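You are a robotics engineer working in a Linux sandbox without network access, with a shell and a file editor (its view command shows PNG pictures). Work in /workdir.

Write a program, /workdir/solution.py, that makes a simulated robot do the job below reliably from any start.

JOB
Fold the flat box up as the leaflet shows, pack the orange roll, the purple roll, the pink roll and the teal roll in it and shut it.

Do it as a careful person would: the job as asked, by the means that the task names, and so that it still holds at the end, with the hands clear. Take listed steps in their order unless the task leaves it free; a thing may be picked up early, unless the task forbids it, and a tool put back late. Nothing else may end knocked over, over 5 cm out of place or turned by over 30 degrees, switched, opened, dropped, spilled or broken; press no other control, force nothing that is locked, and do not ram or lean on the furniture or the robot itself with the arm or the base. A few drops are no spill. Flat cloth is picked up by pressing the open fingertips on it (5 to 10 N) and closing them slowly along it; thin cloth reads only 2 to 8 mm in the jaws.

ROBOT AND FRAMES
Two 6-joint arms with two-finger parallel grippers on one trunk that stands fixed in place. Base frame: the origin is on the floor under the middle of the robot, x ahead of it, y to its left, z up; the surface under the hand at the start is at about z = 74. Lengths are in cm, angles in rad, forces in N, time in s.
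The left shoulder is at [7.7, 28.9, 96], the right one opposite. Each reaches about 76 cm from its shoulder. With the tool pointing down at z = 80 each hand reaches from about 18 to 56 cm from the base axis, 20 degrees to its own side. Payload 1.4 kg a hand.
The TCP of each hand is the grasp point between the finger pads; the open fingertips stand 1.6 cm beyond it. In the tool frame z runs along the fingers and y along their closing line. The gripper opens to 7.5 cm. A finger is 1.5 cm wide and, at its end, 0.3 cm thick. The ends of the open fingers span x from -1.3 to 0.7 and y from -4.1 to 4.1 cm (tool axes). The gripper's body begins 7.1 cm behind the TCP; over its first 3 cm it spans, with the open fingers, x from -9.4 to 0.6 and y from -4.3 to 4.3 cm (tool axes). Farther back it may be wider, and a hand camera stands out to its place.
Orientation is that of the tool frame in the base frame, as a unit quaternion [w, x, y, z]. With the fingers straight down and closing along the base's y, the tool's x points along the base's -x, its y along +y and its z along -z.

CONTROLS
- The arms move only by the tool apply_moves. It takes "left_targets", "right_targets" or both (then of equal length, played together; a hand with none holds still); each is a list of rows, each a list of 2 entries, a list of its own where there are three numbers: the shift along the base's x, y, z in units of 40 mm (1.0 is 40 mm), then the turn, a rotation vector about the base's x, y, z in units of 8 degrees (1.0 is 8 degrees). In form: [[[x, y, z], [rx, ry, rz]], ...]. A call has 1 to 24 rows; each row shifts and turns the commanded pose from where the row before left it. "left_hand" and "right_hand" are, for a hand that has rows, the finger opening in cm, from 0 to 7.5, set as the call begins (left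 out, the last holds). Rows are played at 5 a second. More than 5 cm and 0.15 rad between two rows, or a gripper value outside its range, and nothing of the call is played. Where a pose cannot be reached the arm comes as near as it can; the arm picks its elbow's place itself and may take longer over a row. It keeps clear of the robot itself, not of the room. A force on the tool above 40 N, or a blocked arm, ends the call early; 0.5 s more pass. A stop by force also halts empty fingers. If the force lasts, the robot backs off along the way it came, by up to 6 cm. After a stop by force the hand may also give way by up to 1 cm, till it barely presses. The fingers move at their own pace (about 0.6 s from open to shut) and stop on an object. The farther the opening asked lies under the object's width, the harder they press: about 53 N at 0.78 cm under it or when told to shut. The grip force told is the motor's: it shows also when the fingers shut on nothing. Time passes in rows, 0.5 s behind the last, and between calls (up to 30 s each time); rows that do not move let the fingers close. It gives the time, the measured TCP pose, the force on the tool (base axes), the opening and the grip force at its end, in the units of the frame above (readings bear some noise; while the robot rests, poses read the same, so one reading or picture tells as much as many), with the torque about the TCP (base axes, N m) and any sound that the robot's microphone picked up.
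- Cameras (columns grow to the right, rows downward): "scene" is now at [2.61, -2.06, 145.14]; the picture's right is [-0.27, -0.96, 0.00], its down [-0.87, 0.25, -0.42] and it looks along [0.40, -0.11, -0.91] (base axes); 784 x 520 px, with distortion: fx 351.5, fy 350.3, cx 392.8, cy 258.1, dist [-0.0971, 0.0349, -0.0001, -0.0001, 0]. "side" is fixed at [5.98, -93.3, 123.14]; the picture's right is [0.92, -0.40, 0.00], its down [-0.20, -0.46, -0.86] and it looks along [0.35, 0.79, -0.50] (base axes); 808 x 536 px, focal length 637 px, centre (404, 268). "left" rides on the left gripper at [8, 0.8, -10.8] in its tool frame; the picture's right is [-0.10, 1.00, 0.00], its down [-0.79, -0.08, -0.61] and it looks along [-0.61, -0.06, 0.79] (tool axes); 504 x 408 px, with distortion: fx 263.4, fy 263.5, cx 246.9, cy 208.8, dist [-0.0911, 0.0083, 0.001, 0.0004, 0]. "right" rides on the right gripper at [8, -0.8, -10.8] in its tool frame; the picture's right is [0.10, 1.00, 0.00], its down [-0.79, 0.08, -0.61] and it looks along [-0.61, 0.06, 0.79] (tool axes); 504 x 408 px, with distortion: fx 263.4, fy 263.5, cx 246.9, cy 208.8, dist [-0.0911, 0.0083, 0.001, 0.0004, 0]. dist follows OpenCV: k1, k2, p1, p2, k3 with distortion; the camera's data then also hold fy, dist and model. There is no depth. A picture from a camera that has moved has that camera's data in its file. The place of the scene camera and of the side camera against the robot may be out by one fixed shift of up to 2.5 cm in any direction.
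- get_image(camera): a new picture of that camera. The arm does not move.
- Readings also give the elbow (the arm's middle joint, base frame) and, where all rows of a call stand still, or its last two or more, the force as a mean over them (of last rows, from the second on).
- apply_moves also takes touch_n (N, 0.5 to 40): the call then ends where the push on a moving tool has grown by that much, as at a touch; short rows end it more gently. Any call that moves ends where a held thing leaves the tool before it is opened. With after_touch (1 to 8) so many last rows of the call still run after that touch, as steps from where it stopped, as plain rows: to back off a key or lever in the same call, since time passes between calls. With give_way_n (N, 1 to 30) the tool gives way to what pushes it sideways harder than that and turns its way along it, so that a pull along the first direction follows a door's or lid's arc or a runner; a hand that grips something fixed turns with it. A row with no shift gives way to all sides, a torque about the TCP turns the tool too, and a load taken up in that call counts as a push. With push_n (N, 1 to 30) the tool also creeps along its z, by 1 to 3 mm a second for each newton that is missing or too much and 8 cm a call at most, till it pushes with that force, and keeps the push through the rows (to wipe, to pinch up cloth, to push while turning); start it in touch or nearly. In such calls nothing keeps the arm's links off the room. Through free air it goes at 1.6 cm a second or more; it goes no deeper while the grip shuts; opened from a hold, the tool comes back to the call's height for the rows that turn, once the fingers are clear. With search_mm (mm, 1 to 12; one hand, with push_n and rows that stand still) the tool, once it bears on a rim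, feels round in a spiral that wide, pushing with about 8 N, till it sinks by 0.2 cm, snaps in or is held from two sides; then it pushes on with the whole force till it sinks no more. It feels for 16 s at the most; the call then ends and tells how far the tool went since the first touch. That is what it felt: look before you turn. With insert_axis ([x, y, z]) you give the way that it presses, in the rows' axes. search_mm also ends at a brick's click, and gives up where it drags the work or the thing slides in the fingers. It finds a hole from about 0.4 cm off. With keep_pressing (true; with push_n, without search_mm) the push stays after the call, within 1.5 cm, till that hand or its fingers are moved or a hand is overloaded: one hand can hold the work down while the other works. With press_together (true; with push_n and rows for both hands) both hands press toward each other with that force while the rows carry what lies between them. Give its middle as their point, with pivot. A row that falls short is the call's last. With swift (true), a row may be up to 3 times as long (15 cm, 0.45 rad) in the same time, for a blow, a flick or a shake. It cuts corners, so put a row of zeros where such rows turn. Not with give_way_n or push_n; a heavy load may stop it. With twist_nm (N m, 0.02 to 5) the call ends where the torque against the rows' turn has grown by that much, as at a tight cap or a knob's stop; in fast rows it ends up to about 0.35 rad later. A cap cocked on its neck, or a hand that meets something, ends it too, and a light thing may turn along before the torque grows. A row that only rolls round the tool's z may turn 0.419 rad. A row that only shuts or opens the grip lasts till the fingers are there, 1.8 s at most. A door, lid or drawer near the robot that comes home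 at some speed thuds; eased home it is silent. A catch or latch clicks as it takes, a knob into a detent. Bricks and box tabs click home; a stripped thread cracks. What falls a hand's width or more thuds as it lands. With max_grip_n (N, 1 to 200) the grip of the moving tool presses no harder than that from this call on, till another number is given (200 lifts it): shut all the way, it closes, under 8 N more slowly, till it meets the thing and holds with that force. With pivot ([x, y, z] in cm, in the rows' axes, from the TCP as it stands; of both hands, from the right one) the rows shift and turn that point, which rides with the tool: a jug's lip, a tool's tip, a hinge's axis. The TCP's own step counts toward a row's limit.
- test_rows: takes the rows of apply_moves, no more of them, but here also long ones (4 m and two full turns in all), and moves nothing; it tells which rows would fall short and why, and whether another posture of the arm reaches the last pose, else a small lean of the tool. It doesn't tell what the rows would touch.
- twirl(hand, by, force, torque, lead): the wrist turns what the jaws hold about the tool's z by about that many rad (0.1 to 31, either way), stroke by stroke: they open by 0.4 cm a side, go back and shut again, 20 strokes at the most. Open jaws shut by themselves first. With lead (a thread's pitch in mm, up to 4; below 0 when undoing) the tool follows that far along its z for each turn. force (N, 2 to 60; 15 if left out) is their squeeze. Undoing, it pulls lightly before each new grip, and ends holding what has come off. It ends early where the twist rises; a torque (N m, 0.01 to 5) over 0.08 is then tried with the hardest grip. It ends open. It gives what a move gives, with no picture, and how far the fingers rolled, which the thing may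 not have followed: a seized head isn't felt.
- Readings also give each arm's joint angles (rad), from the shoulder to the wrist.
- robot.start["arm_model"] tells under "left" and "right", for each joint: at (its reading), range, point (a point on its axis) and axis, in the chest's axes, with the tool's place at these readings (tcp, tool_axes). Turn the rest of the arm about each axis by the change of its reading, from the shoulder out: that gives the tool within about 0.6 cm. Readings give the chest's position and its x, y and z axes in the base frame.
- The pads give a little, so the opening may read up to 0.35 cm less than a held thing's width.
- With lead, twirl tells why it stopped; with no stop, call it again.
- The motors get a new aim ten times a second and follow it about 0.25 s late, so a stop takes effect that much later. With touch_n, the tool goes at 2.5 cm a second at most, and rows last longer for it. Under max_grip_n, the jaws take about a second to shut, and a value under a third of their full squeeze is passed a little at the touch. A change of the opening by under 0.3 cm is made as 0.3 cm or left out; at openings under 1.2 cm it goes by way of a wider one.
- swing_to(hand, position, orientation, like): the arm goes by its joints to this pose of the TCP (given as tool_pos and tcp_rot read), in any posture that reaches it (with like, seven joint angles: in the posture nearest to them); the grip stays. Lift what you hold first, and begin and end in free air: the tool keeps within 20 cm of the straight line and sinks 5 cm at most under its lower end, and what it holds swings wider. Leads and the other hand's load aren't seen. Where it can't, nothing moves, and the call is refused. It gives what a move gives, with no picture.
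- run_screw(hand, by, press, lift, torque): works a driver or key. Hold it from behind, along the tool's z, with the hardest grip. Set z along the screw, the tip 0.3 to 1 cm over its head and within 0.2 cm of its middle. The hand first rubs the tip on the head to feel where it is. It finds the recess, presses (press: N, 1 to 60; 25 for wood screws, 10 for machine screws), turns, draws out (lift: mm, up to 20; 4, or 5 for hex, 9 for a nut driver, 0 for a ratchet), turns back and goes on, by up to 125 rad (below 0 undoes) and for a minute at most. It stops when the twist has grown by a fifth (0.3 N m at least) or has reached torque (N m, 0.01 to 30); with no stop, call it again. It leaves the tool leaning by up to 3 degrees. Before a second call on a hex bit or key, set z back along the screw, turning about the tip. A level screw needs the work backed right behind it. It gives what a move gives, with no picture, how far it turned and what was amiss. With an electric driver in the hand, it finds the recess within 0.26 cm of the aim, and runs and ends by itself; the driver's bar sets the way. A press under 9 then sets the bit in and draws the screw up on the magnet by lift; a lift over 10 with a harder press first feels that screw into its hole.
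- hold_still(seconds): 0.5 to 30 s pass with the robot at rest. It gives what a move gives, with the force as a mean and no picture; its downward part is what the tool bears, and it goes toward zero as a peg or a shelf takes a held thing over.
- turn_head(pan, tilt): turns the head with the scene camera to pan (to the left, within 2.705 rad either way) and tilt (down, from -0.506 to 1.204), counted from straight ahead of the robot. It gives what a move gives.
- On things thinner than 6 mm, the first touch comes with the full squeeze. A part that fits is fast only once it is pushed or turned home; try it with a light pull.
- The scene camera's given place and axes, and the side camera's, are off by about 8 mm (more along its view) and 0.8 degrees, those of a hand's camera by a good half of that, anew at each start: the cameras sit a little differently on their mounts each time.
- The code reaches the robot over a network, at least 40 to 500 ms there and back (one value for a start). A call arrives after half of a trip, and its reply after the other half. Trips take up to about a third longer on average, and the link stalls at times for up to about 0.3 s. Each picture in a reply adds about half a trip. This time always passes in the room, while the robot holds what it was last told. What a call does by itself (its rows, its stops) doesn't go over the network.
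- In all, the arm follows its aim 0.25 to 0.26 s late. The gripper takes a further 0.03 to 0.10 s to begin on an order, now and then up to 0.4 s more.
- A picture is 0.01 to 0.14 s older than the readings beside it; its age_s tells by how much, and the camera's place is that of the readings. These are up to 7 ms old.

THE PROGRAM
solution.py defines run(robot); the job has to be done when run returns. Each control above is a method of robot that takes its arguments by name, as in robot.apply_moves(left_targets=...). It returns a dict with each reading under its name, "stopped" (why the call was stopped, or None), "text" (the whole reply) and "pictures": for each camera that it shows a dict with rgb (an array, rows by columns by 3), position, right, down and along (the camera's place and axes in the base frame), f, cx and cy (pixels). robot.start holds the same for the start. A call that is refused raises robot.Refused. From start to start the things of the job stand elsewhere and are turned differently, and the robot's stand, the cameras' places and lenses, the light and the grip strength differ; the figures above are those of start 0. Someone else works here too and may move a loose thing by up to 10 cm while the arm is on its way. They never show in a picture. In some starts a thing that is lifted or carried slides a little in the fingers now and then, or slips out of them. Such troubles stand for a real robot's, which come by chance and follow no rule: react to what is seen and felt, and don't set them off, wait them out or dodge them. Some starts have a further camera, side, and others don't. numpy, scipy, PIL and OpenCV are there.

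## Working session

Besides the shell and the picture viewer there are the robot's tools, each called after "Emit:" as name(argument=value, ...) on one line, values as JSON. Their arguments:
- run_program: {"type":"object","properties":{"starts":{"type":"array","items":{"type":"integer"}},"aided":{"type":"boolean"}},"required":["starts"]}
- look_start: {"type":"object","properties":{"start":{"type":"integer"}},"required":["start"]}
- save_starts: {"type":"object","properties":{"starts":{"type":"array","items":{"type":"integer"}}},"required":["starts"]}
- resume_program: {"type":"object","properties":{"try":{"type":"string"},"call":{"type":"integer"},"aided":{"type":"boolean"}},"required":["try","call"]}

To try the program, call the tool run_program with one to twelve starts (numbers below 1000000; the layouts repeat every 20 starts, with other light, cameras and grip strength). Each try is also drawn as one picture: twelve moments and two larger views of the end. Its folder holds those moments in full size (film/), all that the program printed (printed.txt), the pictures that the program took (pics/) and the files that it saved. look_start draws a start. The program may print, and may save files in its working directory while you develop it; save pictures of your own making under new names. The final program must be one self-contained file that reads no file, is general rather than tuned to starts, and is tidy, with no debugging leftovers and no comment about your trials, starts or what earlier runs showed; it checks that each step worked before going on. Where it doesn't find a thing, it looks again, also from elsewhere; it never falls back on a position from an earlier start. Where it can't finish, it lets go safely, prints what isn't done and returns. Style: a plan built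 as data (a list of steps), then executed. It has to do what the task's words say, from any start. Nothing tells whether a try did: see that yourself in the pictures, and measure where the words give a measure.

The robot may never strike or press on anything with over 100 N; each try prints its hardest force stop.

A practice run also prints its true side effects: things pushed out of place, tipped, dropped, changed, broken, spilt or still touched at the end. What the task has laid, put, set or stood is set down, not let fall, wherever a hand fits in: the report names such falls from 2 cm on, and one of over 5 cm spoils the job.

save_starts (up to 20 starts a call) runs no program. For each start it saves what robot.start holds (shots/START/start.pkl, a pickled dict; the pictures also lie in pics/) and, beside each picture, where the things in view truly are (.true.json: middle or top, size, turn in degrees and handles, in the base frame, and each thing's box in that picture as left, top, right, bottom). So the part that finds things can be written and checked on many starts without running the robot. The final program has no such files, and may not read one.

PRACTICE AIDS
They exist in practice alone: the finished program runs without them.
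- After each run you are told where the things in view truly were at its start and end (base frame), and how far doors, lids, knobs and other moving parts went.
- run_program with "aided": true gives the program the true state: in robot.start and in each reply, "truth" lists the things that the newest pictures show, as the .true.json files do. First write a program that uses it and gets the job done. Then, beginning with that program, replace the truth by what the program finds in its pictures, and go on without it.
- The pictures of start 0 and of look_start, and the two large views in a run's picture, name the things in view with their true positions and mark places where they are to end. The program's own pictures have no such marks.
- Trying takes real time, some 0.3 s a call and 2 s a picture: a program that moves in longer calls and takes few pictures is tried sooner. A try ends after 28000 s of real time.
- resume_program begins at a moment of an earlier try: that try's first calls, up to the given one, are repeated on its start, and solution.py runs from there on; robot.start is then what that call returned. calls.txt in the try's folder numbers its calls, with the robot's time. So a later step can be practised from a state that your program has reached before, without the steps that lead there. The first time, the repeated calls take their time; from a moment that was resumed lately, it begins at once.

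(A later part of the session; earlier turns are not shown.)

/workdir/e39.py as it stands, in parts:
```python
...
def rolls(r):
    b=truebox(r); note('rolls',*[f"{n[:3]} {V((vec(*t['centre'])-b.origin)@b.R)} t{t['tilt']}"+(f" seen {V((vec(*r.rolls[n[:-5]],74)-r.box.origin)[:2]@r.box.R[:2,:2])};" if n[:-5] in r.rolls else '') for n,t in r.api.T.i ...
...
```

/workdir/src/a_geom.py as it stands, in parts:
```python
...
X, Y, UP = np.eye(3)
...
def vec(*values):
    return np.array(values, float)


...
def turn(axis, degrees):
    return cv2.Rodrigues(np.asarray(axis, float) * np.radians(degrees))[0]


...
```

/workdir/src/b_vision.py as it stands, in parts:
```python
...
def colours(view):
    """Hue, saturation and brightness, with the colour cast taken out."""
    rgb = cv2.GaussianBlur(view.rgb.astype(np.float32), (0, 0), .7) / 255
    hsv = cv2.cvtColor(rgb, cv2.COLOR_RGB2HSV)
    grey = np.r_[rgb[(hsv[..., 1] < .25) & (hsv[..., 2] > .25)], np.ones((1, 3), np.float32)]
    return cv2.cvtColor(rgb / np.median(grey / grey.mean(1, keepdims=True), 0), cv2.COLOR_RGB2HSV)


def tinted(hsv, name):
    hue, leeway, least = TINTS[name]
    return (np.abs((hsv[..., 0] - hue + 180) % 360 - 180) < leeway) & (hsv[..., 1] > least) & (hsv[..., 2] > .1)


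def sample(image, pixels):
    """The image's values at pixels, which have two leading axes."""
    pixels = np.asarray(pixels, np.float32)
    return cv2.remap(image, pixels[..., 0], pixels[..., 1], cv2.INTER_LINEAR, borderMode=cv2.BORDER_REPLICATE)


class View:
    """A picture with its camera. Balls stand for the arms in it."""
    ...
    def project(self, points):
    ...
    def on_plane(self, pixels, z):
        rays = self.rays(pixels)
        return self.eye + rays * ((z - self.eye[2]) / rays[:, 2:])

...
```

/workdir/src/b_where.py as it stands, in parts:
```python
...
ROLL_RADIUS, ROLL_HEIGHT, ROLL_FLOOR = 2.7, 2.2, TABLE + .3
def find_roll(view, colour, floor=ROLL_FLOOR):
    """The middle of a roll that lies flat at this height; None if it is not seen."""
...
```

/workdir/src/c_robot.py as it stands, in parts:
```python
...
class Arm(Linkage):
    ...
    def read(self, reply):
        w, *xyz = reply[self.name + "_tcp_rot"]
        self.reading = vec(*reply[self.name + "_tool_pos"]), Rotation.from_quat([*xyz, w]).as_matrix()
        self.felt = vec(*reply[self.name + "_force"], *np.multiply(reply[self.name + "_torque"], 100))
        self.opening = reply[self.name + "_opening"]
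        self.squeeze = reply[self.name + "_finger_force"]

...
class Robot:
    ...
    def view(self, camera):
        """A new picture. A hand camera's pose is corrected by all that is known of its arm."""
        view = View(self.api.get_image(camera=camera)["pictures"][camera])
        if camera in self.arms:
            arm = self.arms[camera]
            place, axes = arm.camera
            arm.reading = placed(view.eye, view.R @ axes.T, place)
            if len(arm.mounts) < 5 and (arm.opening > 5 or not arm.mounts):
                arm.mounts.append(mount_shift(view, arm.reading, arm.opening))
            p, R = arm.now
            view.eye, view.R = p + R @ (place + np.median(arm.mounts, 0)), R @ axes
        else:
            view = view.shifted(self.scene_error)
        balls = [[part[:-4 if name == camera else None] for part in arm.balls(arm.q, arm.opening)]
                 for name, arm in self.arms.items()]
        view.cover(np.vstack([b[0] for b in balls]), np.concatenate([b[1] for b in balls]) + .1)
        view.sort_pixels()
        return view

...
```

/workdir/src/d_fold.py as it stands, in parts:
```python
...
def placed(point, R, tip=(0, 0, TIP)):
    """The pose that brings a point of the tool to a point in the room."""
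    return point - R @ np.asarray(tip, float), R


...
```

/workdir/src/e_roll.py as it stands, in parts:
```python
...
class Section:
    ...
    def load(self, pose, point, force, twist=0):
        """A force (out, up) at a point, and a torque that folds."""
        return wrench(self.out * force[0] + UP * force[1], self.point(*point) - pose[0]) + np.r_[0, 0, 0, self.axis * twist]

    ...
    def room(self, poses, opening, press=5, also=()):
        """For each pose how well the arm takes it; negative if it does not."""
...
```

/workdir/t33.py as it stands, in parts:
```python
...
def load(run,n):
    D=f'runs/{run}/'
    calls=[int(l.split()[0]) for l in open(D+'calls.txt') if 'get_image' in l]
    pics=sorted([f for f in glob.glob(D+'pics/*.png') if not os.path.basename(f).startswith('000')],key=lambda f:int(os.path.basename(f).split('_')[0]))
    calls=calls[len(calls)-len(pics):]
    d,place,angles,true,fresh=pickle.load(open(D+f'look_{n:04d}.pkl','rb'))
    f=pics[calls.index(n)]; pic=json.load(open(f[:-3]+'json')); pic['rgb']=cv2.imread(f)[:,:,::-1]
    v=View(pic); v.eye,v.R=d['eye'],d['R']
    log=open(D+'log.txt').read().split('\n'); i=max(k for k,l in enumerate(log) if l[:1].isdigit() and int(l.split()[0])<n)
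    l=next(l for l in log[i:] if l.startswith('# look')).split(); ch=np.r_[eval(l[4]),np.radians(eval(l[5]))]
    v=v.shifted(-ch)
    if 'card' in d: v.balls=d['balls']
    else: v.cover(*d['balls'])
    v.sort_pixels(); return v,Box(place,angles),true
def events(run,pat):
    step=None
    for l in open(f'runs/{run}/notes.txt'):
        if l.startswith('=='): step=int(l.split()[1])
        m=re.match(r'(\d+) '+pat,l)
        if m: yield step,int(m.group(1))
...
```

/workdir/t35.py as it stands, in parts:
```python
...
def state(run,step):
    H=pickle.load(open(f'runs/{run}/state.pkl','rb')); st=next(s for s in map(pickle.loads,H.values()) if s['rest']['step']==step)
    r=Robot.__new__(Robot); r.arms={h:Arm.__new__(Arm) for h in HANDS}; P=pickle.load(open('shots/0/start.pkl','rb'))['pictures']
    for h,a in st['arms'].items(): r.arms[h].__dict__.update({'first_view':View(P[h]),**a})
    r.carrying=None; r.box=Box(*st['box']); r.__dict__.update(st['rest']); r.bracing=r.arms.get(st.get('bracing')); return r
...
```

```bash
cd /workdir; sed -n 1,241p src/b_vision.py
```

```text
# ---------------------------------------------------------------- pictures

COARSE = 3
TINTS = {"orange": (23, 9, .56), "purple": (268, 20, .28), "pink": (340, 16, .22), "teal": (184, 18, .3),
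         "card": (31, 14, .24)}     # hue, its leeway and the least saturation


def colours(view):
    """Hue, saturation and brightness, with the colour cast taken out."""
    rgb = cv2.GaussianBlur(view.rgb.astype(np.float32), (0, 0), .7) / 255
    hsv = cv2.cvtColor(rgb, cv2.COLOR_RGB2HSV)
    grey = np.r_[rgb[(hsv[..., 1] < .25) & (hsv[..., 2] > .25)], np.ones((1, 3), np.float32)]
    return cv2.cvtColor(rgb / np.median(grey / grey.mean(1, keepdims=True), 0), cv2.COLOR_RGB2HSV)


def tinted(hsv, name):
    hue, leeway, least = TINTS[name]
    return (np.abs((hsv[..., 0] - hue + 180) % 360 - 180) < leeway) & (hsv[..., 1] > least) & (hsv[..., 2] > .1)


def sample(image, pixels):
    """The image's values at pixels, which have two leading axes."""
    pixels = np.asarray(pixels, np.float32)
    return cv2.remap(image, pixels[..., 0], pixels[..., 1], cv2.INTER_LINEAR, borderMode=cv2.BORDER_REPLICATE)


class View:
    """A picture with its camera. Balls stand for the arms in it."""

    def __init__(self, picture):
        self.rgb = np.asarray(picture["rgb"])
        self.eye = np.array(picture["position"], float)
        self.R = Rotation.from_matrix(np.array([picture[k] for k in ("right", "down", "along")]).T).as_matrix()
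        self.focal = vec(picture["f"], picture.get("fy", picture["f"]))
        self.centre = vec(picture["cx"], picture["cy"])
        self.lens = np.array(picture.get("dist", [0] * 5), float)
        self.size = np.array(self.rgb.shape[1::-1])
        self.balls = np.zeros((0, 3)), np.zeros(0)
        smooth = cv2.GaussianBlur(self.rgb.astype(np.float32), (0, 0), .7)
        self.brown, self.light = smooth[..., 0] - smooth[..., 2], smooth.mean(-1)

    def shifted(self, change):
        view = copy.copy(self)
        view.eye, view.R = self.eye + change[:3], cv2.Rodrigues(np.array(change[3:6]))[0] @ self.R
        return view

    def project(self, points):
        q = (points - self.eye) @ self.R
        u = q[..., :2] / np.maximum(q[..., 2:], 1e-3)
        u = u * np.minimum(1, 1.7 / (np.linalg.norm(u, axis=-1, keepdims=True) + 1e-9))
        r = (u * u).sum(-1, keepdims=True)
        k1, k2, p1, p2, k3 = self.lens
        tilt = vec(p2, p1)
        return (u * (1 + r * (k1 + r * (k2 + r * k3)) + 2 * (u @ tilt)[..., None]) + r * tilt) * self.focal + self.centre

    def rays(self, pixels):
        K = np.array([[self.focal[0], 0, self.centre[0]], [0, self.focal[1], self.centre[1]], [0, 0, 1]])
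        u = cv2.undistortPointsIter(np.array(pixels, float).reshape(-1, 1, 2), K, self.lens, None, None, (3, 30, 1e-7))
        return unit(np.c_[u[:, 0], np.ones(len(u))]) @ self.R.T

    def on_plane(self, pixels, z):
        rays = self.rays(pixels)
        return self.eye + rays * ((z - self.eye[2]) / rays[:, 2:])

    def cover(self, centres, radii):
        self.balls = (centres - self.eye) @ self.R, radii

    def sees(self, points, border=5):
        """Whether points are in the picture and not behind an arm."""
        pixels, (centres, radii) = self.project(points), self.balls
        along = unit(points - self.eye) @ self.R @ centres.T
        hidden = ((centres ** 2).sum(1) - along ** 2 < radii ** 2) & (along > 0)
        hidden &= along - radii < np.linalg.norm(points - self.eye, axis=1)[:, None]
        return (pixels > border).all(1) & (pixels < self.size - border - 1).all(1) & ~hidden.any(1)

    def sort_pixels(self):
        """Coarse maps of where there is card (1) or plainly none (-1), and of where there are rolls."""
        hsv = colours(self)[::COARSE, ::COARSE]
        grid = np.stack(np.meshgrid(*(np.arange(0, count, COARSE) for count in self.size)), -1)
        shown = self.sees(self.eye + 200 * self.rays(grid)).reshape(grid.shape[:2]) & (hsv[..., 2] > .1)
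        self.cell = 2 * (COARSE * (self.eye[2] - TABLE) / self.focal[0]) ** 2
        self.rolls = tinted(hsv, "purple") | tinted(hsv, "pink") | tinted(hsv, "teal")
        self.card = (2 * (tinted(hsv, "card") | tinted(hsv, "orange")) - 1) * (shown & ~self.rolls)


# The outline of a finger as its camera sees it: x, distance beyond the pad, z (tool axes).
FINGER_BACK = np.array([(.55, .07, 1.56), (.55, .28, 1.56), (.55, .75, -1.1), (.55, 2.34, -4.9)])
FINGER_PAD = np.array([(.3, .07, 1.8), (-.7, .07, 1.73), (-1.4, .07, 1.07), (-4.2, .07, -3.07)])


def mount_shift(view, pose, opening):
    """How far a hand camera sits off its told place (tool axes), found from the fingers' outline."""
    points, tangents = [], []
    for side in (-1, 1):
        for line, way in ((FINGER_BACK, 1), (FINGER_PAD, -1)):
            line = (line + [0, opening / 2, 0]) * [1, side, 1]
            for a, b in zip(line, line[1:]):
                count = int(np.clip(np.linalg.norm(b - a) * 6, 2, 14))
                points += [a + (b - a) * (i + .5) / count for i in range(count)]
                tangents += [unit(b - a) * way * side] * count
    p, R = pose
    points, tangents = np.array(points) @ R.T + p, np.array(tangents) @ R.T
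    normals = unit(view.project(points + .05 * tangents) - view.project(points))[:, ::-1] * [1, -1]
    light = np.log(view.light + 40)
    best = np.zeros(3)
    for step, count, width in ((.17, 10, 3), (.05, 4, 1.5), (.02, 3, 1.2)):
        shifts = best + np.stack(np.meshgrid(*[np.arange(-count, count + 1) * step] * 3), -1).reshape(-1, 3)
        pixels = view.project(points - (shifts @ R.T)[:, None])
        rise = sample(light, pixels + normals * width) - sample(light, pixels - normals * width)
        best = shifts[np.clip(rise, -.2, .4).mean(1).argmax()]
    steps = np.arange(-3, 3.1, .25)
    for _ in range(2):
        pixels = view.project(points - R @ best)
        rise = np.maximum(np.diff(sample(view.light, pixels[:, None] + normals[:, None] * steps[:, None])), 1e-3) ** 2
        offsets = (rise * (steps[1:] - .125)).sum(1) / rise.sum(1)
        J = ((view.project(points - R @ best - .01 * R.T[:, None]) - pixels) * normals).sum(-1).T / .01
        weight = 1 / (1 + (offsets / .7) ** 2)
        best = best + np.linalg.solve((J.T * weight) @ J, (J.T * weight) @ offsets)
    return best


def card_edges(view, box, names=NAMES):
    """Points where the card's brown should end in the picture, the pixel ways out of it, and their panels."""
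    pick = np.isin(EDGE_OWNERS, [NAMES.index(n) for n in names])
    owners = EDGE_OWNERS[pick]
    points = np.einsum("nij,nj->ni", box.turns[owners], EDGE_POINTS[pick]) + box.shifts[owners]
    tangents = np.einsum("nij,nj->ni", box.turns[owners], EDGE_TANGENTS[pick])
    seen = view.sees(points)
    points, tangents, owners = points[seen], tangents[seen], owners[seen]
    depth = np.linalg.norm(points - view.eye, axis=1)
    across = unit(np.cross(tangents, points - view.eye)) * (depth / view.focal[0])[:, None]
    kinds, depths = box.cast(view.eye, unit(np.concatenate([points + k * across for k in (-1.6, -.3, .3, 1.6)]) - view.eye))
    face, depths = (kinds == 2).reshape(4, -1), depths.reshape(4, -1)
    good = (face[0] == face[1]) & (face[2] == face[3]) & (face[1] != face[2]) & (depths[1:3].min(0) > depth - .5)
    across *= np.where(face[0], 1, -1)[:, None]
    along = unit(view.project(points + .05 * tangents) - view.project(points))
    normals = along[:, ::-1] * [1, -1]
    normals *= np.sign(((view.project(points + across) - view.project(points)) * normals).sum(1))[:, None]
    return points[good], normals[good], owners[good]


def edge_rates(view, box, points, normals, owners, creases):
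    """How many pixels edge points move outward with the camera's shift and turn, and with a degree of each crease."""
    motions = [-axis + 0 * points for axis in np.eye(3)] + [-np.cross(axis, points - view.eye) for axis in np.eye(3)]
    for name in creases:
        middle, axis = box.crease(name)
        moved = np.isin(owners, [NAMES.index(n) for n in family(name)])
        motions.append(np.cross(axis, points - middle) * moved[:, None] * np.radians(1))
    return ((view.project(points + 1e-4 * np.array(motions)) - view.project(points)) * normals).sum(-1).T / 1e-4


def brown_drop(view, pixels, normals, width=1.5):
    """How sharply the brown ends at pixels; about 0.3 at a clear edge."""
    inside, outside = pixels - normals * width, pixels + normals * width
    return (sample(view.brown, inside) - sample(view.brown, outside)) / (sample(view.light, inside) + 15)


def edge_offsets(view, points, normals, reach):
    """How many pixels from each point the brown really ends, and whether it does."""
    steps = np.arange(-reach, reach + .1, .5)
    pixels = view.project(points)[:, None] + normals[:, None] * steps[:, None]
    drop = brown_drop(view, pixels, normals[:, None])
    best = (np.minimum(drop, .25) + .2 * drop - .08 * (steps / reach) ** 2).argmax(1)
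    weight = np.exp(-.5 * ((steps - steps[best, None]) / 1.2) ** 2) * np.maximum(drop, 1e-3) ** 3
    return (weight * steps).sum(1) / weight.sum(1), drop[np.arange(len(best)), best] > .07


def edge_score(view, box, names, slack=1.5):
    """Evidence for these panels' being as the box has them: edges found count for it, missing ones against."""
    points, normals, _ = card_edges(view, box, names)
    if not len(points):
        return 0.0
    pixels = view.project(points)[:, None] + normals[:, None] * vec(-slack, 0, slack)[:, None]
    drop = (brown_drop(view, pixels, normals[:, None]) * [.8, 1, .8]).max(1)
    return float((np.clip(drop, 0, .2) / .2 - .3).sum())


def area_score(view, box):
    """Evidence for the box's outline: card inside it counts for it; anything else, and rolls where the lid is, against."""
    mask = np.zeros(view.card.shape, np.uint8)
    for name in sorted(NAMES, key="lid".__eq__):
        cv2.fillPoly(mask, [np.int32(view.project(box.on(name, OUTLINES[name])) * 16 / COARSE)], 1 + (name == "lid"), shift=4)
    return view.cell * (view.card[mask > 0].sum() - 3 * view.rolls[mask > 1].sum())


class Fit:
    """A camera's pose against the box, and some creases, fitted to the card's edges.

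    prior is the covariance of the camera's shift and turn; creases gives each free crease's spread.
    """

    def __init__(self, view, box, prior, creases, reaches, start=np.zeros(6), names=NAMES):
        view = view.shifted(start)
        known = np.diag(np.r_[np.zeros(6), [1 / spread ** 2 for spread in creases.values()]])
        known[:6, :6] = np.linalg.inv(prior)
        total, information, self.agree, self.count = np.r_[start, np.zeros(len(creases))], known, 0, 0
        for reach in reaches:
            points, normals, owners = card_edges(view, box, names)
            if len(points) < 8:
                break
            offsets, found = edge_offsets(view, points, normals, reach)
            J = edge_rates(view, box, points, normals, owners, creases)
            change = np.zeros(len(total))
            for scale in np.geomspace(reach, max(.7, reach / 6), 6):
                weight = found / (1 + ((offsets - J @ change) / scale) ** 2) ** 2 / (2.5 * scale) ** 2
                information = (J.T * weight) @ J + known
                change = np.linalg.solve(information, (J.T * weight) @ offsets - known @ total)
            total += change
            view = view.shifted(change)
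            box = box.folded({n: box.angles[n] + d for n, d in zip(creases, change[6:])})
            self.agree, self.count = int((found & (np.abs(offsets - J @ change) < 1.5)).sum()), len(points)
        self.view, self.box, self.change, self.spread = view, box, total[:6], np.linalg.inv(information)[:6, :6]
        self.score = edge_score(view, box, NAMES, 1) + area_score(view, box) - self.change @ known[:6, :6] @ self.change

    @property
    def good(self):
        return self.agree >= max(30, .5 * self.count)


def best_fit(view, box, prior, loose, ranges):
    """The best of several fits. loose gives the spread of creases that are about known, ranges the span of the rest."""
    pixels = view.focal[0] * np.sqrt(np.trace(prior[:3, :3]) / np.sum((view.eye - box.origin) ** 2) + np.trace(prior[3:, 3:]))
    reaches = [r for r in (40, 30, 20, 14, 9) if r < 2 * pixels] + [6, 4, 3]
    unsure = {n for name in ranges for n in family(name)}
    starts = [np.zeros(6)]
    if pixels > 12:
        draws = np.random.default_rng(0).multivariate_normal(np.zeros(6), prior, 100)
        starts += sorted(draws, key=lambda draw: -area_score(view.shifted(draw), box))[:4 if pixels < 35 else 8]
    sure = [n for n in NAMES if n not in unsure]
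    fits = [Fit(view, box, prior, loose, reaches, start, names) for start in starts for names in ([sure, NAMES] if ranges else [sure])]
    best = max(fits, key=lambda fit: fit.score)
    free = {**loose, **{name: 8.0 for name in ranges}}
    for name in list(ranges) * min(2, len(ranges)):
        seed, shapes = best, [best.box.folded({name: angle}) for angle in np.arange(ranges[name][0], ranges[name][1] + 1, 2.0)]
        scores = np.array([edge_score(seed.view, shape, family(name)) + area_score(seed.view, shape) for shape in shapes])
        peaks = [i for i in np.argsort(-scores) if scores[i] >= scores[max(0, i - 3):i + 4].max()]
        fits = [Fit(view, shapes[i], prior, free, (6, 4, 3), seed.change) for i in peaks[:4]]
        best = max(fits, key=lambda fit: fit.score)
    return best
```

```bash
cd /workdir; export OMP_NUM_THREADS=1 OPENBLAS_NUM_THREADS=1; for s in 22 23 24 27 28 30 31 32 33 34 35 39; do echo -n "$s: "; grep -E "done" runs/112_start$s/notes.txt | head -4 | sed 's/.* d/d/' | tr '\n' ' '; grep "^# look left" runs/112_start$s/log.txt | awk '{print $5}' | tail -n +4 | tr '\n' ' ' | cut -c1-150; done; cat t35.py | head -30; cat runs/112_start31/pics/1285_right.json | head -50 | tr -d ' \n' | cut -c1-600; ls runs/112_start31/pics/*true* | head -3; grep -i -E "teal|purple" runs/112_start31/printed.txt | head
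```

```text
22: d-0.5,-0.1,0.3 d0.2,1.1,-0.5 d0.6,0.5,-0.8 d0.9,0.0,0.0 -0.2,0.7,0.0 -0.1,0.1,0.2 1.7,-0.8,0.0 -0.3,-0.1,0.0 0.1,-0.4,0.0 -0.7,0.7,-0.2 0.1,0.4,-0.1 -0.1,-0.1,-0.2 -0.1,-0.7,0.2 -1.9,-0.6,-0.1 
23: d0.7,0.7,0.0 d0.8,0.5,-0.2 d0.8,0.4,-0.2 d0.8,0.4,-0.1 -0.7,0.8,0.0 -0.2,-0.2,0.0 0.0,-0.2,0.0 -0.3,0.5,-0.1 0.1,-0.3,-0.1 0.1,0.1,-0.1 -0.2,-0.1,-0.2 0.1,0.4,0.0 0.0,0.1,-0.2 -0.2,-0.4,-0.1 -0.1,0.0,-0.1 
24: d-0.6,0.4,0.0 d0.1,0.3,-0.1 d0.5,0.0,-0.8 d0.5,0.1,-0.6 0.6,0.4,0.1 0.7,0.2,0.1 -0.2,0.0,0.0 0.4,-0.2,-0.1 -0.4,0.5,-0.2 0.8,0.5,-0.1 0.1,0.1,-0.2 0.1,-0.3,0.1 -1.8,-0.2,0.0 
27: d0.2,-2.9,-0.3 d0.6,-0.4,-0.1 d0.6,-0.3,0.0 d0.5,-0.5,-0.1 -0.1,0.6,0.0 -0.4,0.9,0.0 -0.1,0.6,0.1 0.3,-0.5,0.0 -0.4,-0.2,0.0 0.4,-0.2,0.0 -0.2,0.4,-0.1 0.2,0.2,0.0 -0.1,-0.1,-0.1 -0.2,-0.6,0.1 -1.1,0.6,0.0 
28: d-0.7,0.1,-0.4 d0.5,1.2,-1.4 d0.6,0.6,-0.3 d1.1,-0.2,0.1 -0.8,-0.3,0.0 -0.6,0.7,0.0 -0.4,0.2,0.0 -0.5,0.9,-0.1 -0.1,0.2,-0.2 -1.3,-0.1,0.0 -2.0,-9.2,0.0 
30: d1.8,0.4,0.2 d-0.2,0.1,0.0 d0.1,-0.2,-0.8 d0.1,-0.2,-0.5 0.4,0.2,0.2 0.6,-0.3,0.1 -0.1,-0.2,0.0 0.3,-0.1,-0.1 -0.1,0.1,-0.1 0.7,0.3,0.0 0.0,0.1,-0.1 -0.7,-0.7,0.0 -0.1,0.3,0.0 
31: d0.7,0.7,0.6 d0.8,1.0,-0.2 d0.3,1.2,0.9 d1.2,0.1,1.2 -0.4,-0.1,0.0 0.0,-0.1,0.0 -0.4,-0.2,0.0 -0.4,0.7,-0.1 -0.2,0.1,-0.2 
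32: d0.8,-0.8,0.1 d-0.5,0.1,-0.8 d0.1,0.1,-2.3 d0.5,-0.7,-0.2 -0.6,0.9,0.2 0.9,-0.1,0.1 0.1,0.0,0.0 0.4,1.1,0.0 0.0,0.2,-0.1 -0.7,-1.6,0.1 -1.0,1.3,0.0 0.0,-0.1,0.1 
33: d-2.2,2.2,-0.2 d-0.2,0.4,0.2 d-0.2,0.1,0.0 d-0.3,0.1,0.0 0.3,-0.1,0.2 0.5,-0.7,0.0 -1.0,0.3,0.0 0.0,0.5,-0.1 0.1,0.1,-0.2 -0.4,-0.6,0.1 -0.4,0.8,0.0 
34: d0.1,-1.2,-0.6 d0.7,0.3,-0.7 d0.5,0.4,-0.4 d0.5,0.4,-0.4 -0.4,0.3,0.0 0.2,0.5,0.1 -0.7,-0.6,0.0 -0.7,-3.2,0.0 -0.2,0.1,0.0 0.7,0.0,0.0 0.1,0.1,-0.1 -0.7,-0.9,0.1 -0.7,-0.1,0.0 
35: d-0.6,-0.5,0.4 d1.5,1.6,-0.2 d-1.4,0.2,0.6 d1.3,0.0,0.7 -3.5,2.3,0.0 -3.1,0.4,0.1 -0.1,0.1,0.0 -0.2,0.2,-0.1 -3.3,1.1,-0.2 -0.6,4.6,0.0 
39: d0.6,-0.9,-0.1 d1.1,-0.5,0.0 d0.9,0.3,1.0 d0.8,-0.3,0.4 0.3,0.3,0.0 0.5,-0.1,0.0 -0.2,-0.2,-0.1 0.8,0.6,0.0 0.1,0.1,-0.1 -0.4,-0.8,0.1 -0.2,-0.1,0.0 
from t33 import *
import time
def state(run,step):
    H=pickle.load(open(f'runs/{run}/state.pkl','rb')); st=next(s for s in map(pickle.loads,H.values()) if s['rest']['step']==step)
    r=Robot.__new__(Robot); r.arms={h:Arm.__new__(Arm) for h in HANDS}; P=pickle.load(open('shots/0/start.pkl','rb'))['pictures']
    for h,a in st['arms'].items(): r.arms[h].__dict__.update({'first_view':View(P[h]),**a})
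    r.carrying=None; r.box=Box(*st['box']); r.__dict__.update(st['rest']); r.bracing=r.arms.get(st.get('bracing')); return r
def parkall(r):
    for h,a in r.arms.items(): a.aim=PARKED[h]-a.offset
if __name__=='__main__':
  for run in ('109_start12','109_start2'):
    for step,name in ((5,'far side'),(6,'near side'),(12,'front wall'),(13,'far wing'),(14,'near wing')):
        r=state(run,step); parkall(r); out=f'{run} {name} {r.box.place.round()}'
        for ang in (70,85):
          for h in HANDS:
            t=time.time(); shapes=[r.box.folded({name:ang+o}) for o in (-10,8)]
            if name=='front wall': shapes=[r.box,r.box.folded(SPRUNG)]
            k,p=vantage(r,r.arms[h],name,shapes); e=r.arms[h].lens(p).eye
            out+=f' | {h[0]}{ang} {k:.1f} {V((e-r.box.origin)@r.box.R,0)}'
        print(out,f'{time.time()-t:.1f}s')
{"position":[38.47,7.27,89.06],"right":[0.607,0.7946,0.0131],"down":[0.4066,-0.3247,0.8539],"along":[0.6828,-0.513,-0.5202],"f":263.4,"cx":246.9,"cy":208.8,"fy":263.5,"dist":[-0.0911,0.0083,0.001,0.0004,0],"model":"radial","age_s":0.125}
Trying to pack the purple roll: the purple roll is not where it was
Trying to pack the teal roll: the fingers missed the teal roll
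Trying to pack the teal roll: the teal roll cannot be seen
Trying to pack the teal roll: the teal roll cannot be seen
Trying to pack the teal roll: the teal roll cannot be seen
Trying to pack the teal roll: the teal roll cannot be seen
Trying to pack the teal roll: the teal roll cannot be seen
Trying to pack the teal roll: the teal roll cannot be seen
Not done from step 18 pack the teal rollls: cannot access 'runs/112_start31/pics/*true*': No such file or directory
```

```bash
cd /workdir; export OMP_NUM_THREADS=1 OPENBLAS_NUM_THREADS=1; cat > t40.py <<'E'
from t35 import *
def roll3(view,colour,start):
    mask=cv2.GaussianBlur(tinted(colours(view),colour).astype(np.float32),(0,0),1)
    ring=np.array([turn(UP,a)@X for a in range(0,360,8)]); out=[]
    for dz in np.arange(-1.5,1.6,.25):
        middle=view.on_plane(view.project(vec(*start,ROLL_FLOOR+1.1)),ROLL_FLOOR+dz+1.1)[0]-1.1*UP
        for step,count,band in ((.1,5,.25),(.03,4,.1)):
            rim=ROLL_RADIUS*ring+ROLL_HEIGHT*UP*(ring@(view.eye-middle)<ROLL_RADIUS)[:,None]
            shifts=np.stack(np.meshgrid(*[np.arange(-count,count+1)*step]*2,0),-1).reshape(-1,3)
            i,o=(sample(mask,view.project((middle+shifts)[:,None]+rim+k*band*ring)) for k in (-1,1))
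            sc=(i-o).mean(1); middle=middle+shifts[sc.argmax()]
        out.append((sc.max(),dz,middle))
    return out
def pic(run,n):
    D=f'runs/{run}/'
    calls=[int(l.split()[0]) for l in open(D+'calls.txt') if 'get_image' in l]
    pics=sorted([f for f in glob.glob(D+'pics/*.png') if not os.path.basename(f).startswith('000')],key=lambda f:int(os.path.basename(f).split('_')[0]))
    calls=calls[len(calls)-len(pics):]
    n=min(c for c in calls if c>n)
    f=pics[calls.index(n)]; p=json.load(open(f[:-3]+'json')); p['rgb']=cv2.imread(f)[:,:,::-1]; return p
if __name__=='__main__':
  for s in (31,22,23,24,27,28,30,32,33,34,39):
    run=f'112_start{s}'; txt=open(f'runs/{run}/notes.txt').read()
    for step,col,call,h,lean in re.findall(r'== (\d+) pack the (\w+) roll call (\d+)\n(?:room.*\n)*pack \w+ (\w+) (-?\d+)',txt):
        r=state(run,int(step)); a=r.arms[h]; v=View(pic(run,int(call))); place,axes=a.camera
        a.reading=placed(v.eye,v.R@axes.T,place); a.felt=a.felt*0; p,R=a.now; v.eye,v.R=p+R@(place+np.median(a.mounts,0)),R@axes
        f=find_roll(v,col)
        if f is None: continue
        o=roll3(v,col,f); b=max(o,key=lambda t:t[0])
        print(s,col,h,lean,'scene',r.rolls[col].round(1),'hand',(f-r.rolls[col]).round(1),'dz',b[1],(b[2][:2]-f).round(1),round(b[0],2), 'slope',round(np.degrees(np.arctan2(np.linalg.norm(f-v.eye[:2]),v.eye[2]-75.4))))
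E
python3 t40.py; python3 - <<'E'
import json,glob
for t in json.load(open(glob.glob('/workdir/shots/11/pics/*scene*true*')[0])):
    if 'roll' in t['name'] or 'tray' in t['name']: print(t['name'],t.get('centre'),t.get('size'))
E
```

```text
31 orange right 0 scene [40.   8.4] hand [ 0.4 -0.4] dz -0.5 [ 0.2 -0.2] 0.68 slope 30
31 purple right -7 scene [39.5 -0.5] hand [3.8 5. ] dz -0.25 [ 0.2 -0.1] 0.69 slope 35
31 pink left -28 scene [48.8  7.1] hand [ 0.6 -1.3] dz 0.0 [0.1 0.1] 0.6 slope 46
31 teal right -21 scene [48.2 -2.6] hand [0.  0.9] dz -0.25 [ 0.2 -0.1] 0.66 slope 43
22 orange left -21 scene [30.3 19.4] hand [0.5 0.5] dz -0.75 [-0.  -0.7] 0.68 slope 41
22 purple right -7 scene [30.2 11.3] hand [-0.1  0.5] dz 0.25 [-0.1 -0.1] 0.72 slope 30
22 pink left -28 scene [39.6 19.6] hand [-0.2 -0.6] dz -0.25 [ 0.  -0.3] 0.55 slope 51
22 teal right -21 scene [38.7 10.6] hand [0.5 0. ] dz 0.25 [-0.3  0. ] 0.7 slope 42
23 orange left -21 scene [39.5 26.6] hand [0.4 0.4] dz -0.5 [-0.  -0.4] 0.7 slope 40
23 purple left -35 scene [40.  18.4] hand [ 0.4 -0.3] dz -0.25 [-0.  -0.3] 0.62 slope 52
23 pink left -28 scene [48.6 26.9] hand [0.2 0.2] dz 0.0 [-0. -0.] 0.59 slope 46
23 teal left -21 scene [48.7 18.4] hand [ 0.1 -0.1] dz -0.5 [-0.  -0.4] 0.6 slope 42
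24 orange left -21 scene [30.3 20.3] hand [-0.3  0.5] dz -0.75 [-0.1 -0.6] 0.72 slope 40
24 purple right -7 scene [29.9 12.8] hand [ 1.2 -1.1] dz 0.25 [-0.1  0.1] 0.68 slope 35
24 pink left -28 scene [39.5 20.1] hand [-0.9  0.3] dz -0.5 [-0.1 -0.5] 0.62 slope 47
24 teal right -14 scene [38.5 11.9] hand [1.4 0.5] dz 0.25 [-0.1 -0.1] 0.68 slope 39
27 orange left -21 scene [25.9 20.5] hand [ 1.6 -2.1] dz -0.75 [ 0.  -0.8] 0.59 slope 46
27 purple right 7 scene [25.1 13.1] hand [ 0.3 -1.1] dz 0.0 [-0. -0.] 0.66 slope 25
27 pink left -28 scene [35.2 19.6] hand [-0.5  0.1] dz -0.5 [-0.  -0.5] 0.6 slope 46
27 teal right -7 scene [33.4 11.4] hand [ 0.6 -0.6] dz 0.25 [-0.1  0.1] 0.61 slope 34
28 orange right 0 scene [33.   7.6] hand [0.3 0.4] dz -0.5 [ 0.2 -0.1] 0.61 slope 25
28 purple right 0 scene [34.   0.5] hand [ 0.3 -1.1] dz -0.25 [ 0.1 -0.1] 0.71 slope 28
28 pink left -28 scene [42.   9.2] hand [ 0.2 -0.4] dz -0.25 [-0.  -0.3] 0.58 slope 47
28 teal right -21 scene [42.9  0.4] hand [ 0.1 -0. ] dz 0.0 [ 0. -0.] 0.59 slope 41
30 orange left -21 scene [30.1 17.1] hand [-1.   0.1] dz -1.0 [-0.1 -0.8] 0.63 slope 40
30 purple right -7 scene [29.4  8.5] hand [1.5 0. ] dz 0.25 [-0.1  0.1] 0.68 slope 33
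30 pink left -28 scene [39.2 17.4] hand [-1.3 -0.2] dz -0.25 [-0.1 -0.3] 0.56 slope 47
30 teal right -21 scene [38.   8.5] hand [1.9 0.3] dz 0.25 [-0.3  0.1] 0.64 slope 46
32 orange right 7 scene [35.  13.4] hand [0.2 0.7] dz 0.25 [ 0.1 -0. ] 0.59 slope 18
32 purple right 0 scene [34.9  5.4] hand [ 0.2 -0.3] dz 0.0 [ 0. -0.] 0.71 slope 26
32 pink left -28 scene [44.3 13.9] hand [-0.1 -1. ] dz -0.75 [-0.  -0.8] 0.57 slope 48
32 teal right -14 scene [43.5  4.7] hand [ 0.6 -0.1] dz 0.25 [-0.2  0. ] 0.7 slope 37
33 orange right 0 scene [39.5  6.5] hand [ 0.6 -0.1] dz -0.25 [ 0.1 -0.1] 0.69 slope 26
33 purple right 0 scene [40.9 -1.7] hand [-0.  -0.3] dz -0.25 [ 0.1 -0.1] 0.67 slope 25
33 pink left -28 scene [48.8  7.7] hand [-0.6 -0.2] dz -0.5 [-0.  -0.5] 0.58 slope 48
33 teal right -14 scene [48.8 -0.9] hand [ 1.3 -0.2] dz 0.0 [-0. -0.] 0.64 slope 38
34 orange right 0 scene [30.9 13.7] hand [0.5 0.3] dz 0.0 [0. 0.] 0.67 slope 26
34 purple right -7 scene [30.1  4.8] hand [0.3 0.7] dz 0.0 [0. 0.] 0.68 slope 30
34 pink left -28 scene [40.3 13.3] hand [-0.9 -0.3] dz -0.5 [ 0.  -0.5] 0.54 slope 47
34 teal right -21 scene [38.2  4.5] hand [ 0.8 -0.2] dz 0.0 [-0. -0.] 0.68 slope 42
39 orange right 7 scene [35.1 12.8] hand [0.  0.5] dz 0.25 [0. 0.] 0.59 slope 18
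39 purple right -7 scene [35.5  4.5] hand [ 0.4 -0.6] dz 0.25 [-0.1  0.1] 0.72 slope 31
39 pink left -28 scene [45.1 12.9] hand [-1.1 -1.1] dz -0.25 [-0.  -0.3] 0.55 slope 49
39 teal right -7 scene [43.5  3.2] hand [1.  0.7] dz 0.25 [-0.1  0.1] 0.64 slope 29Traceback (most recent call last):
  File "<stdin>", line 3, in <module>
TypeError: string indices must be integers, not 'str'
```

```bash
cd /workdir; for s in 22 23 24 27 28 30 31 32 33 34 35 39; do echo -n "$s: "; grep -E " carry:(1838|1840)| set_down:1822" runs/112_start$s/log.txt | awk '{printf "%s%s ", ($2 ~ /1838/ ? "| " : ""), $4}'; echo; done; sed -n 200,287p src/a_geom.py; cat src/d_fold.py
```

```text
22: | e-0.4,0.1,-0.2 e0.3,0.1,0.1 e-0.1,0.2,1.5 | e-0.1,0.3,0.1 e0.1,0.1,0.1 e0.1,0.1,0.1 | e-0.1,0.5,-0.2 e-0.2,0.0,-0.3 e0.5,0.0,0.7 | e-0.2,0.1,-0.2 e-0.2,0.1,0.0 e0.1,0.3,0.1 
23: | e0.0,0.0,0.1 e0.1,0.0,0.1 e0.2,-0.6,0.6 | e0.0,0.1,0.1 e0.1,0.1,0.1 e0.0,-0.2,0.5 | e0.0,0.0,0.0 e0.0,0.1,0.2 e0.0,0.0,0.6 | e0.0,0.1,0.1 e0.1,0.1,0.1 e-0.2,-0.3,0.5 
24: | e-0.5,0.0,-0.2 e-0.1,0.0,-0.3 e-0.1,0.2,0.5 | e0.2,0.2,-0.3 e0.0,-0.3,0.0 e0.2,0.2,-0.1 | e-0.4,0.3,-0.3 e-0.2,0.1,-0.4 e0.2,-0.2,0.3 | e0.1,-0.1,0.2 e0.2,-0.2,-0.1 e0.0,0.0,0.1 
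27: | e-0.6,0.3,-0.2 e0.2,0.1,-0.2 e-0.2,0.0,0.4 | e-0.2,-0.2,0.0 e-0.1,0.0,0.2 e0.2,-0.1,0.0 | e-0.3,0.3,-0.3 e-0.1,0.0,-0.3 e0.5,-0.3,0.3 | e0.2,0.4,0.0 e-0.3,-0.2,0.4 e0.0,0.0,0.2 
28: | e-0.1,-0.1,-0.1 e-0.1,0.0,0.1 e0.0,-0.2,0.0 | e-0.1,-0.1,0.0 e-0.1,-0.1,0.0 e0.0,-0.1,0.2 | e-0.2,0.1,0.1 e-0.2,0.1,0.1 e0.0,-0.1,0.7 | e-0.4,-0.1,-0.4 e-0.1,0.1,0.0 e0.0,0.0,0.2 
30: | e0.1,0.1,0.1 e-0.1,0.0,0.0 e0.1,0.0,0.8 | e0.0,-0.1,-0.3 e-0.2,-0.2,0.1 e-0.2,0.1,0.0 | e0.1,0.2,0.0 e0.1,0.1,0.2 e0.5,-0.4,0.5 | e-0.6,-0.4,-0.6 e0.2,-0.3,0.1 e-0.1,-0.4,0.1 
31: | e-0.7,-0.2,-0.8 e-0.2,-0.6,-0.4 e-0.2,-0.2,-0.1 | e-0.6,-0.3,-0.6 e-0.7,-0.7,-0.4 e0.1,0.1,0.0 | e-0.4,-0.1,-0.1 e-0.4,-0.1,-0.2 e-0.2,0.3,0.3 | e-0.7,-0.2,-0.5 e-0.5,-0.5,-0.4 
32: | e-0.6,-0.4,-0.4 e-0.3,0.0,0.3 e-0.7,0.1,-0.1 | e-0.4,-0.1,-0.2 e-0.1,-0.1,-0.1 e0.3,-0.1,0.1 | e-0.1,-0.1,-0.1 e0.0,-0.1,-0.1 e0.0,-0.1,0.5 | e-0.4,-0.3,-0.3 e-0.2,-0.1,0.9 e-0.5,-0.2,0.7 
33: | e0.1,-0.1,0.0 e0.1,0.0,0.1 e0.1,0.0,0.1 | e-0.1,0.2,0.1 e-0.1,0.3,0.2 e-0.1,0.2,0.1 | e-0.3,0.2,-0.2 e-0.2,-0.1,-0.2 e-0.6,0.4,0.1 | e0.1,0.1,0.0 e0.1,0.1,0.1 e0.1,0.2,0.1 
34: | e-0.4,-0.2,-0.3 e-0.1,0.0,-0.2 e-0.1,0.0,-0.1 | e-0.2,-0.2,-0.1 e0.0,0.2,0.1 e0.0,0.1,0.0 | e0.0,0.2,0.1 e-0.1,0.1,0.1 e-0.2,0.0,0.9 | e-0.2,0.2,0.1 e-0.1,0.3,0.1 e0.0,0.1,0.1 
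35: | e-0.1,0.1,-0.2 e-0.1,0.2,-0.1 e0.0,0.2,0.3 | e0.1,0.0,-0.2 e0.0,0.1,0.0 e0.4,0.3,0.3 | e-0.2,-0.3,-0.8 e-0.2,-0.3,-0.8 e0.0,0.1,0.3 | e-0.3,-0.1,-0.2 e0.0,0.0,0.1 e-0.7,0.5,3.2 
39: | e0.1,0.1,0.0 e0.0,0.1,0.2 e0.1,0.2,0.1 | e0.0,0.1,0.1 e0.1,0.2,0.2 e-0.1,0.2,0.1 | e-0.1,0.4,-0.2 e0.1,-0.2,-0.1 e0.0,-0.2,0.3 | e-0.5,-0.5,-0.1 e-0.2,-0.2,-0.1 e0.0,0.1,0.1 
    edges = [(k, PANELS[n][3], i) for k, n in enumerate(NAMES) for i in range(len(PANELS[n][3]))]
    edges += [(0, slot[::-1], i) for slot in SLOTS for i in (0, 2)]
    points, tangents, owners = [], [], []
    for k, outline, i in edges:
        a, b = vec(*outline[i], 0), vec(*outline[(i + 1) % len(outline)], 0)
        length = np.linalg.norm(b - a)
        count = max(1, int((length - .4) / step))
        for t in (np.arange(count) + .5) / count * (length - .4) + .2:
            point = a + unit(b - a) * t
            for z in () if point[1] > 16.9 and 2.6 < abs(point[0]) < 6.4 else (HALF, -HALF):
                points.append(point + UP * z)
                tangents.append(unit(b - a))
                owners.append(k)
    return np.array(points), np.array(tangents), np.array(owners)


def outline_points(corners):
    corners = np.pad(corners, ((0, 0), (0, 1)))
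    return np.linspace(corners, np.roll(corners, -1, 0), 4, endpoint=False, axis=1).reshape(-1, 3)


OUTLINES = {name: outline_points(PANELS[name][3]) for name in NAMES}
PLANES, CUT = panel_planes()
EDGE_POINTS, EDGE_TANGENTS, EDGE_OWNERS = edge_points()


class Box:
    """Where the box lies (x, y, heading) and how far each crease is folded."""

    def __init__(self, place, angles=None):
        self.place = np.array(place, float)
        self.angles = dict(angles or {name: 0.0 for name in NAMES[1:]})
        self.R = turn(UP, self.place[2])
        self.origin = vec(*self.place[:2], TABLE)
        frames = {"base": (self.R, self.origin + UP * HALF)}
        for name in NAMES[1:]:
            parent, crease, way = PANELS[name][:3]
            R, shift = frames[parent]
            Q, crease = turn(np.cross(way, UP), self.angles[name]), vec(*crease, 0)
            frames[name] = R @ Q, shift + R @ (crease - Q @ crease)
        self.turns, self.shifts = (np.array([frames[n][i] for n in NAMES]) for i in (0, 1))

    def folded(self, changes):
        return Box(self.place, {**self.angles, **changes})

    def at(self, point):
        """A point in box axes, in the base frame."""
        return self.origin + np.asarray(point, float) @ self.R.T

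    def local(self, place):
        """A place on the table, in box axes."""
        return (place[:2] - self.place[:2]) @ self.R[:2, :2]

    def on(self, name, point):
        """A point of a panel, given as on the flat blank, in the base frame."""
        k = NAMES.index(name)
        return self.shifts[k] + np.asarray(point, float) @ self.turns[k].T

    def crease(self, name):
        """The middle and the axis of a panel's crease."""
        _, middle, way = PANELS[name][:3]
        return self.on(name, vec(*middle, 0)), self.turns[NAMES.index(name)] @ np.cross(way, UP)

    def planes(self):
        normals = PLANES[..., :3] @ self.turns.transpose(0, 2, 1)
        return normals, PLANES[..., 3] + (normals * self.shifts[:, None]).sum(-1)

    def distances(self, points):
        """About how far points are from each panel."""
        normals, offsets = self.planes()
        out = (points @ normals.reshape(-1, 3).T).reshape(points.shape[:-1] + offsets.shape) - offsets
        return np.hypot(np.maximum(out[..., :2].max(-1), 0), np.maximum(out[..., 2:].max(-1), 0))

    def cast(self, eye, rays):
        """What rays meet (0 nothing, 1 a cut edge, 2 a face of the card) and how far away."""
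        normals, offsets = self.planes()
        slope = (rays @ normals.reshape(-1, 3).T).reshape((-1,) + offsets.shape) + 1e-12
        t = (offsets - normals @ eye) / slope
        entry = np.where(slope < 0, t, -np.inf)
        depth = entry.max(-1)
        depth[(depth > np.where(slope > 0, t, np.inf).min(-1)) | (depth < 0)] = np.inf
        rows, first = np.arange(len(rays)), depth.argmin(1)
        depth, plane = depth[rows, first], entry[rows, first].argmax(1)
        kind = np.where(np.isinf(depth), 0, np.where(CUT[first, plane], 1, 2))
        spot = (eye + rays * np.where(kind > 0, depth, 0)[:, None] - self.origin) @ self.R
        for slot in SLOTS:
            kind[(first == 0) & ((spot[:, :2] > slot[0]) & (spot[:, :2] < slot[2])).all(1)] = 1
        return kind, depth


# ---------------------------------------------------------------- placing a hand

def tool(line, roll=0, lean=0, flip=1):
    """Fingers down and closing along the level way line. roll lifts the finger on that side,
    lean swings the fingers to the left of line, and flip = -1 puts the camera on the other side."""
    y = line * flip
    return turn(np.cross(line, UP), roll) @ turn(line, lean) @ np.c_[np.cross(UP, y), y, -UP]


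def placed(point, R, tip=(0, 0, TIP)):
    """The pose that brings a point of the tool to a point in the room."""
    return point - R @ np.asarray(tip, float), R


def lifted(pose, by):
    return pose[0] + UP * by, pose[1]


def carried(pose, before, after, name):
    """Where a pose gets to that rides on a panel."""
    k = NAMES.index(name)
    Q = after.turns[k] @ before.turns[k].T
    return after.shifts[k] + (pose[0] - before.shifts[k]) @ Q.T, Q @ pose[1]


def joints_of(arm, poses):
    return arm.joints(np.array([p for p, _ in poses]), np.array([R for _, R in poses]))


def merit(robot, arm, poses, opening=WIDE, **options):
    """How well the arm takes all these poses: negative if one is out of reach or not clear."""
    q = joints_of(arm, poses)
    margin = arm.margin(q).min()
    if margin < 0 or np.abs(np.diff(q[:, 5])).max(initial=0) > 2.5:
        return margin - 9
    return min(margin * 10 - .4, robot.clearance(arm, q, opening, **{"touching": NAMES, **options}).min())


def best_of(options, rate):
    """The highest rating, and the option that has it. Plans are rated so that 1 is good and 0 is impossible."""
    return max(((rate(option), option) for option in options), key=lambda pair: pair[0], default=(0, None))
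```

```bash
cd /workdir; cat src/i_slide.py
```

```text
# ---------------------------------------------------------------- sliding the box to where the arms can work on it

PLACES = np.array([(x, y, angle) for x in np.arange(30, 44, 1.5) for y in range(-32, -5, 2) for angle in range(-45, 21, 5)])
PRESSED = {"left": (("inner wall", 15), ("front wall", 10.6), ("base", 4), ("base", 0)),
           "right": (("flap", -30.3), ("lid", -26), ("lid", -19))}


def table_room(robot, box):
    """How far the card stays from the tray and the leaflet."""
    owners = EDGE_OWNERS[::6]
    points = np.einsum("nij,nj->ni", box.turns[owners], EDGE_POINTS[::6]) + box.shifts[owners]
    low = points[points[:, 2] < TRAY_TOP + 2]
    rolls = [place for place in robot.rolls.values() if np.abs(robot.box.local(place)).max() > 8]
    gaps = [np.linalg.norm(low[:, :2] - place, axis=1).min() - TRAY_REACH for place in robot.tray + rolls]
    return min(gaps + [leaflet_distance(points, *robot.leaflet).min() - 2])


def stages_to(box, place, count):
    return [Box(box.place + (place - box.place) * share, box.angles) for share in np.linspace(0, 1, count + 1)]


def apart(a, b):
    """How far apart two places are, with 3 degrees for a cm."""
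    return np.linalg.norm((np.asarray(a) - b) * [1, 1, 1 / 3], axis=-1)


def lies_flat(box, name, y):
    return box.on(name, (0, y, 0))[2] < TABLE + HALF + .2


def sliding_holds(robot, place, both):
    """Where the hands press the card to slide it; None if they cannot."""
    box, later, holds, partner = robot.box, stages_to(robot.box, place, 2)[1:], {}, False
    alone = [[(x, 8.3, WALL_TOP) if robot.packed else (x, y) for x in (0, -3, 3)] for y in (0, -4)]
    for name in ("right", "left"):
        arm = robot.arms[name]
        rows = [[(x, y) for x in (0, -4, 4)] for panel, y in PRESSED[name] if lies_flat(box, panel, y)] if both else alone
        poses = (brace_pose(robot, arm, row, partner, 6, later) for row in rows)
        pose = next((pose for pose in poses if pose is not None), None)
        if pose is not None:
            holds[name] = pose
            partner = joints_of(arm, [carried(pose, box, each, "base") for each in later[:1]])
        if len(holds) == 1 + both:
            return holds
    return None


def slide(robot, place):
    """Press the card with the fingertips and slide it: with both hands where it has to turn."""
    let_go(robot)
    holds = abs(place[2] - robot.box.place[2]) > 4 and sliding_holds(robot, place, True)
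    if not holds:
        place = vec(*place[:2], robot.box.place[2])
        holds = sliding_holds(robot, place, False)
    if not holds:
        raise Failed("no way to slide the box")
    note("slide", robot.box.place.round(1), place, {n: ((p + TIP * R[:, 2] - robot.box.origin) @ robot.box.R).round(0) for n, (p, R) in holds.items()})
    arms, before = [robot.arms[name] for name in holds], robot.box
    robot.make_way(arms[0], [lifted(carried(holds[arms[0].name], before, box, "base"), 3) for box in stages_to(before, place, 2)])
    for arm in arms:
        robot.travel(arm, lifted(holds[arm.name], 5), 0)
    robot.look(arms[0].name)
    boxes = stages_to(robot.box, place, 1 + int(apart(place, before.place) / .45))
    paths, loads = {}, {}
    for arm in arms:
        pose = carried(holds[arm.name], before, robot.box, "base")
        pose = lifted(pose, robot.land(arm, pose, 1))
        poses = [carried(pose, robot.box, box, "base") for box in boxes]
        paths[arm.name] = joints_of(arm, poses)
        loads[arm.name] = wrench(2 * unit(poses[-1][0] - pose[0]) - 6 * UP, TIP * pose[1][:, 2])
        robot.move(arm, pose, load=wrench(-6 * UP, TIP * pose[1][:, 2]), wait=2)
    robot.play(paths, loads=loads, wait=3)
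    robot.box = boxes[-1]
    robot.play({arm.name: [arm.goal] for arm in arms}, wait=3)
    for arm in arms:
        robot.rise(arm, 8)
    robot.look(arms[0].name, slid=2)


def suitability(robot, place, needs, floor=0):
    """The lowest rating among plans with the box at a place. Each need gives the creases' angles, a planner and its arguments."""
    trial, lowest = copy.copy(robot), 1
    if place[0] < NEAREST:
        return 0
    trial.bracing = None
    for angles, planner, *arguments in needs:
        trial.box = Box(place, {**robot.box.angles, **angles})
        lowest = min(lowest, planner(trial, *arguments)[0])
        if lowest <= floor:
            break
    return lowest


def best_place(robot, needs, wished, floor):
    """The free place that suits these needs best, if one is better than floor. The search spreads from a wished place."""
    box, places = robot.box, PLACES.copy()
    if not lies_flat(box, "lid", -26):
        places[:, 2] = box.place[2]
    tried, best, cramped = np.array([box.place]), (floor, None), min(table_room(robot, box), 0) - .3
    for place in places[np.argsort(apart(places, wished) + .3 * apart(places, box.place))]:
        spacing = 1.4 + len(tried) / 25
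        if apart(tried, place).min() < spacing or table_room(robot, Box(place, box.angles)) < 0:
            continue
        if min(table_room(robot, each) for each in stages_to(box, place, 5)[1:-1]) < cramped:
            continue
        tried = np.vstack([tried, place])
        best = max(best, (suitability(robot, place, needs, best[0]), place), key=lambda pair: pair[0])
        if best[0] >= 1.1 - len(tried) / 100 - .1 or len(tried) > 70:
            break
    return best


def make_room(robot, needs, wished=None, enough=.85):
    """Slide the box to where the coming moves go well, unless they do where it is."""
    rating = suitability(robot, robot.box.place, needs)
    if rating >= enough:
        return
    best, place = best_place(robot, needs, robot.box.place if wished is None else wished, max(rating, 0) * 1.2)
    note("room", [need[1].__name__ for need in needs], round(rating, 2), round(best, 2), place)
    for _ in range(3 if place is not None else 0):
        slide(robot, place)
        if apart(robot.box.place, place) < 1.2 or suitability(robot, robot.box.place, needs) >= .8 * best:
            break


def planned(robot, planner, *arguments):
    """The plan for a move; where there is hardly one, the box is slid first."""
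    rating, plan = planner(robot, *arguments)
    if rating < .15 or robot.box.place[0] < NEAREST:
        make_room(robot, [({}, planner, *arguments)])
        rating, plan = planner(robot, *arguments)
    if rating <= 0:
        raise Failed("the arms cannot reach the box as they need to")
    return plan
```

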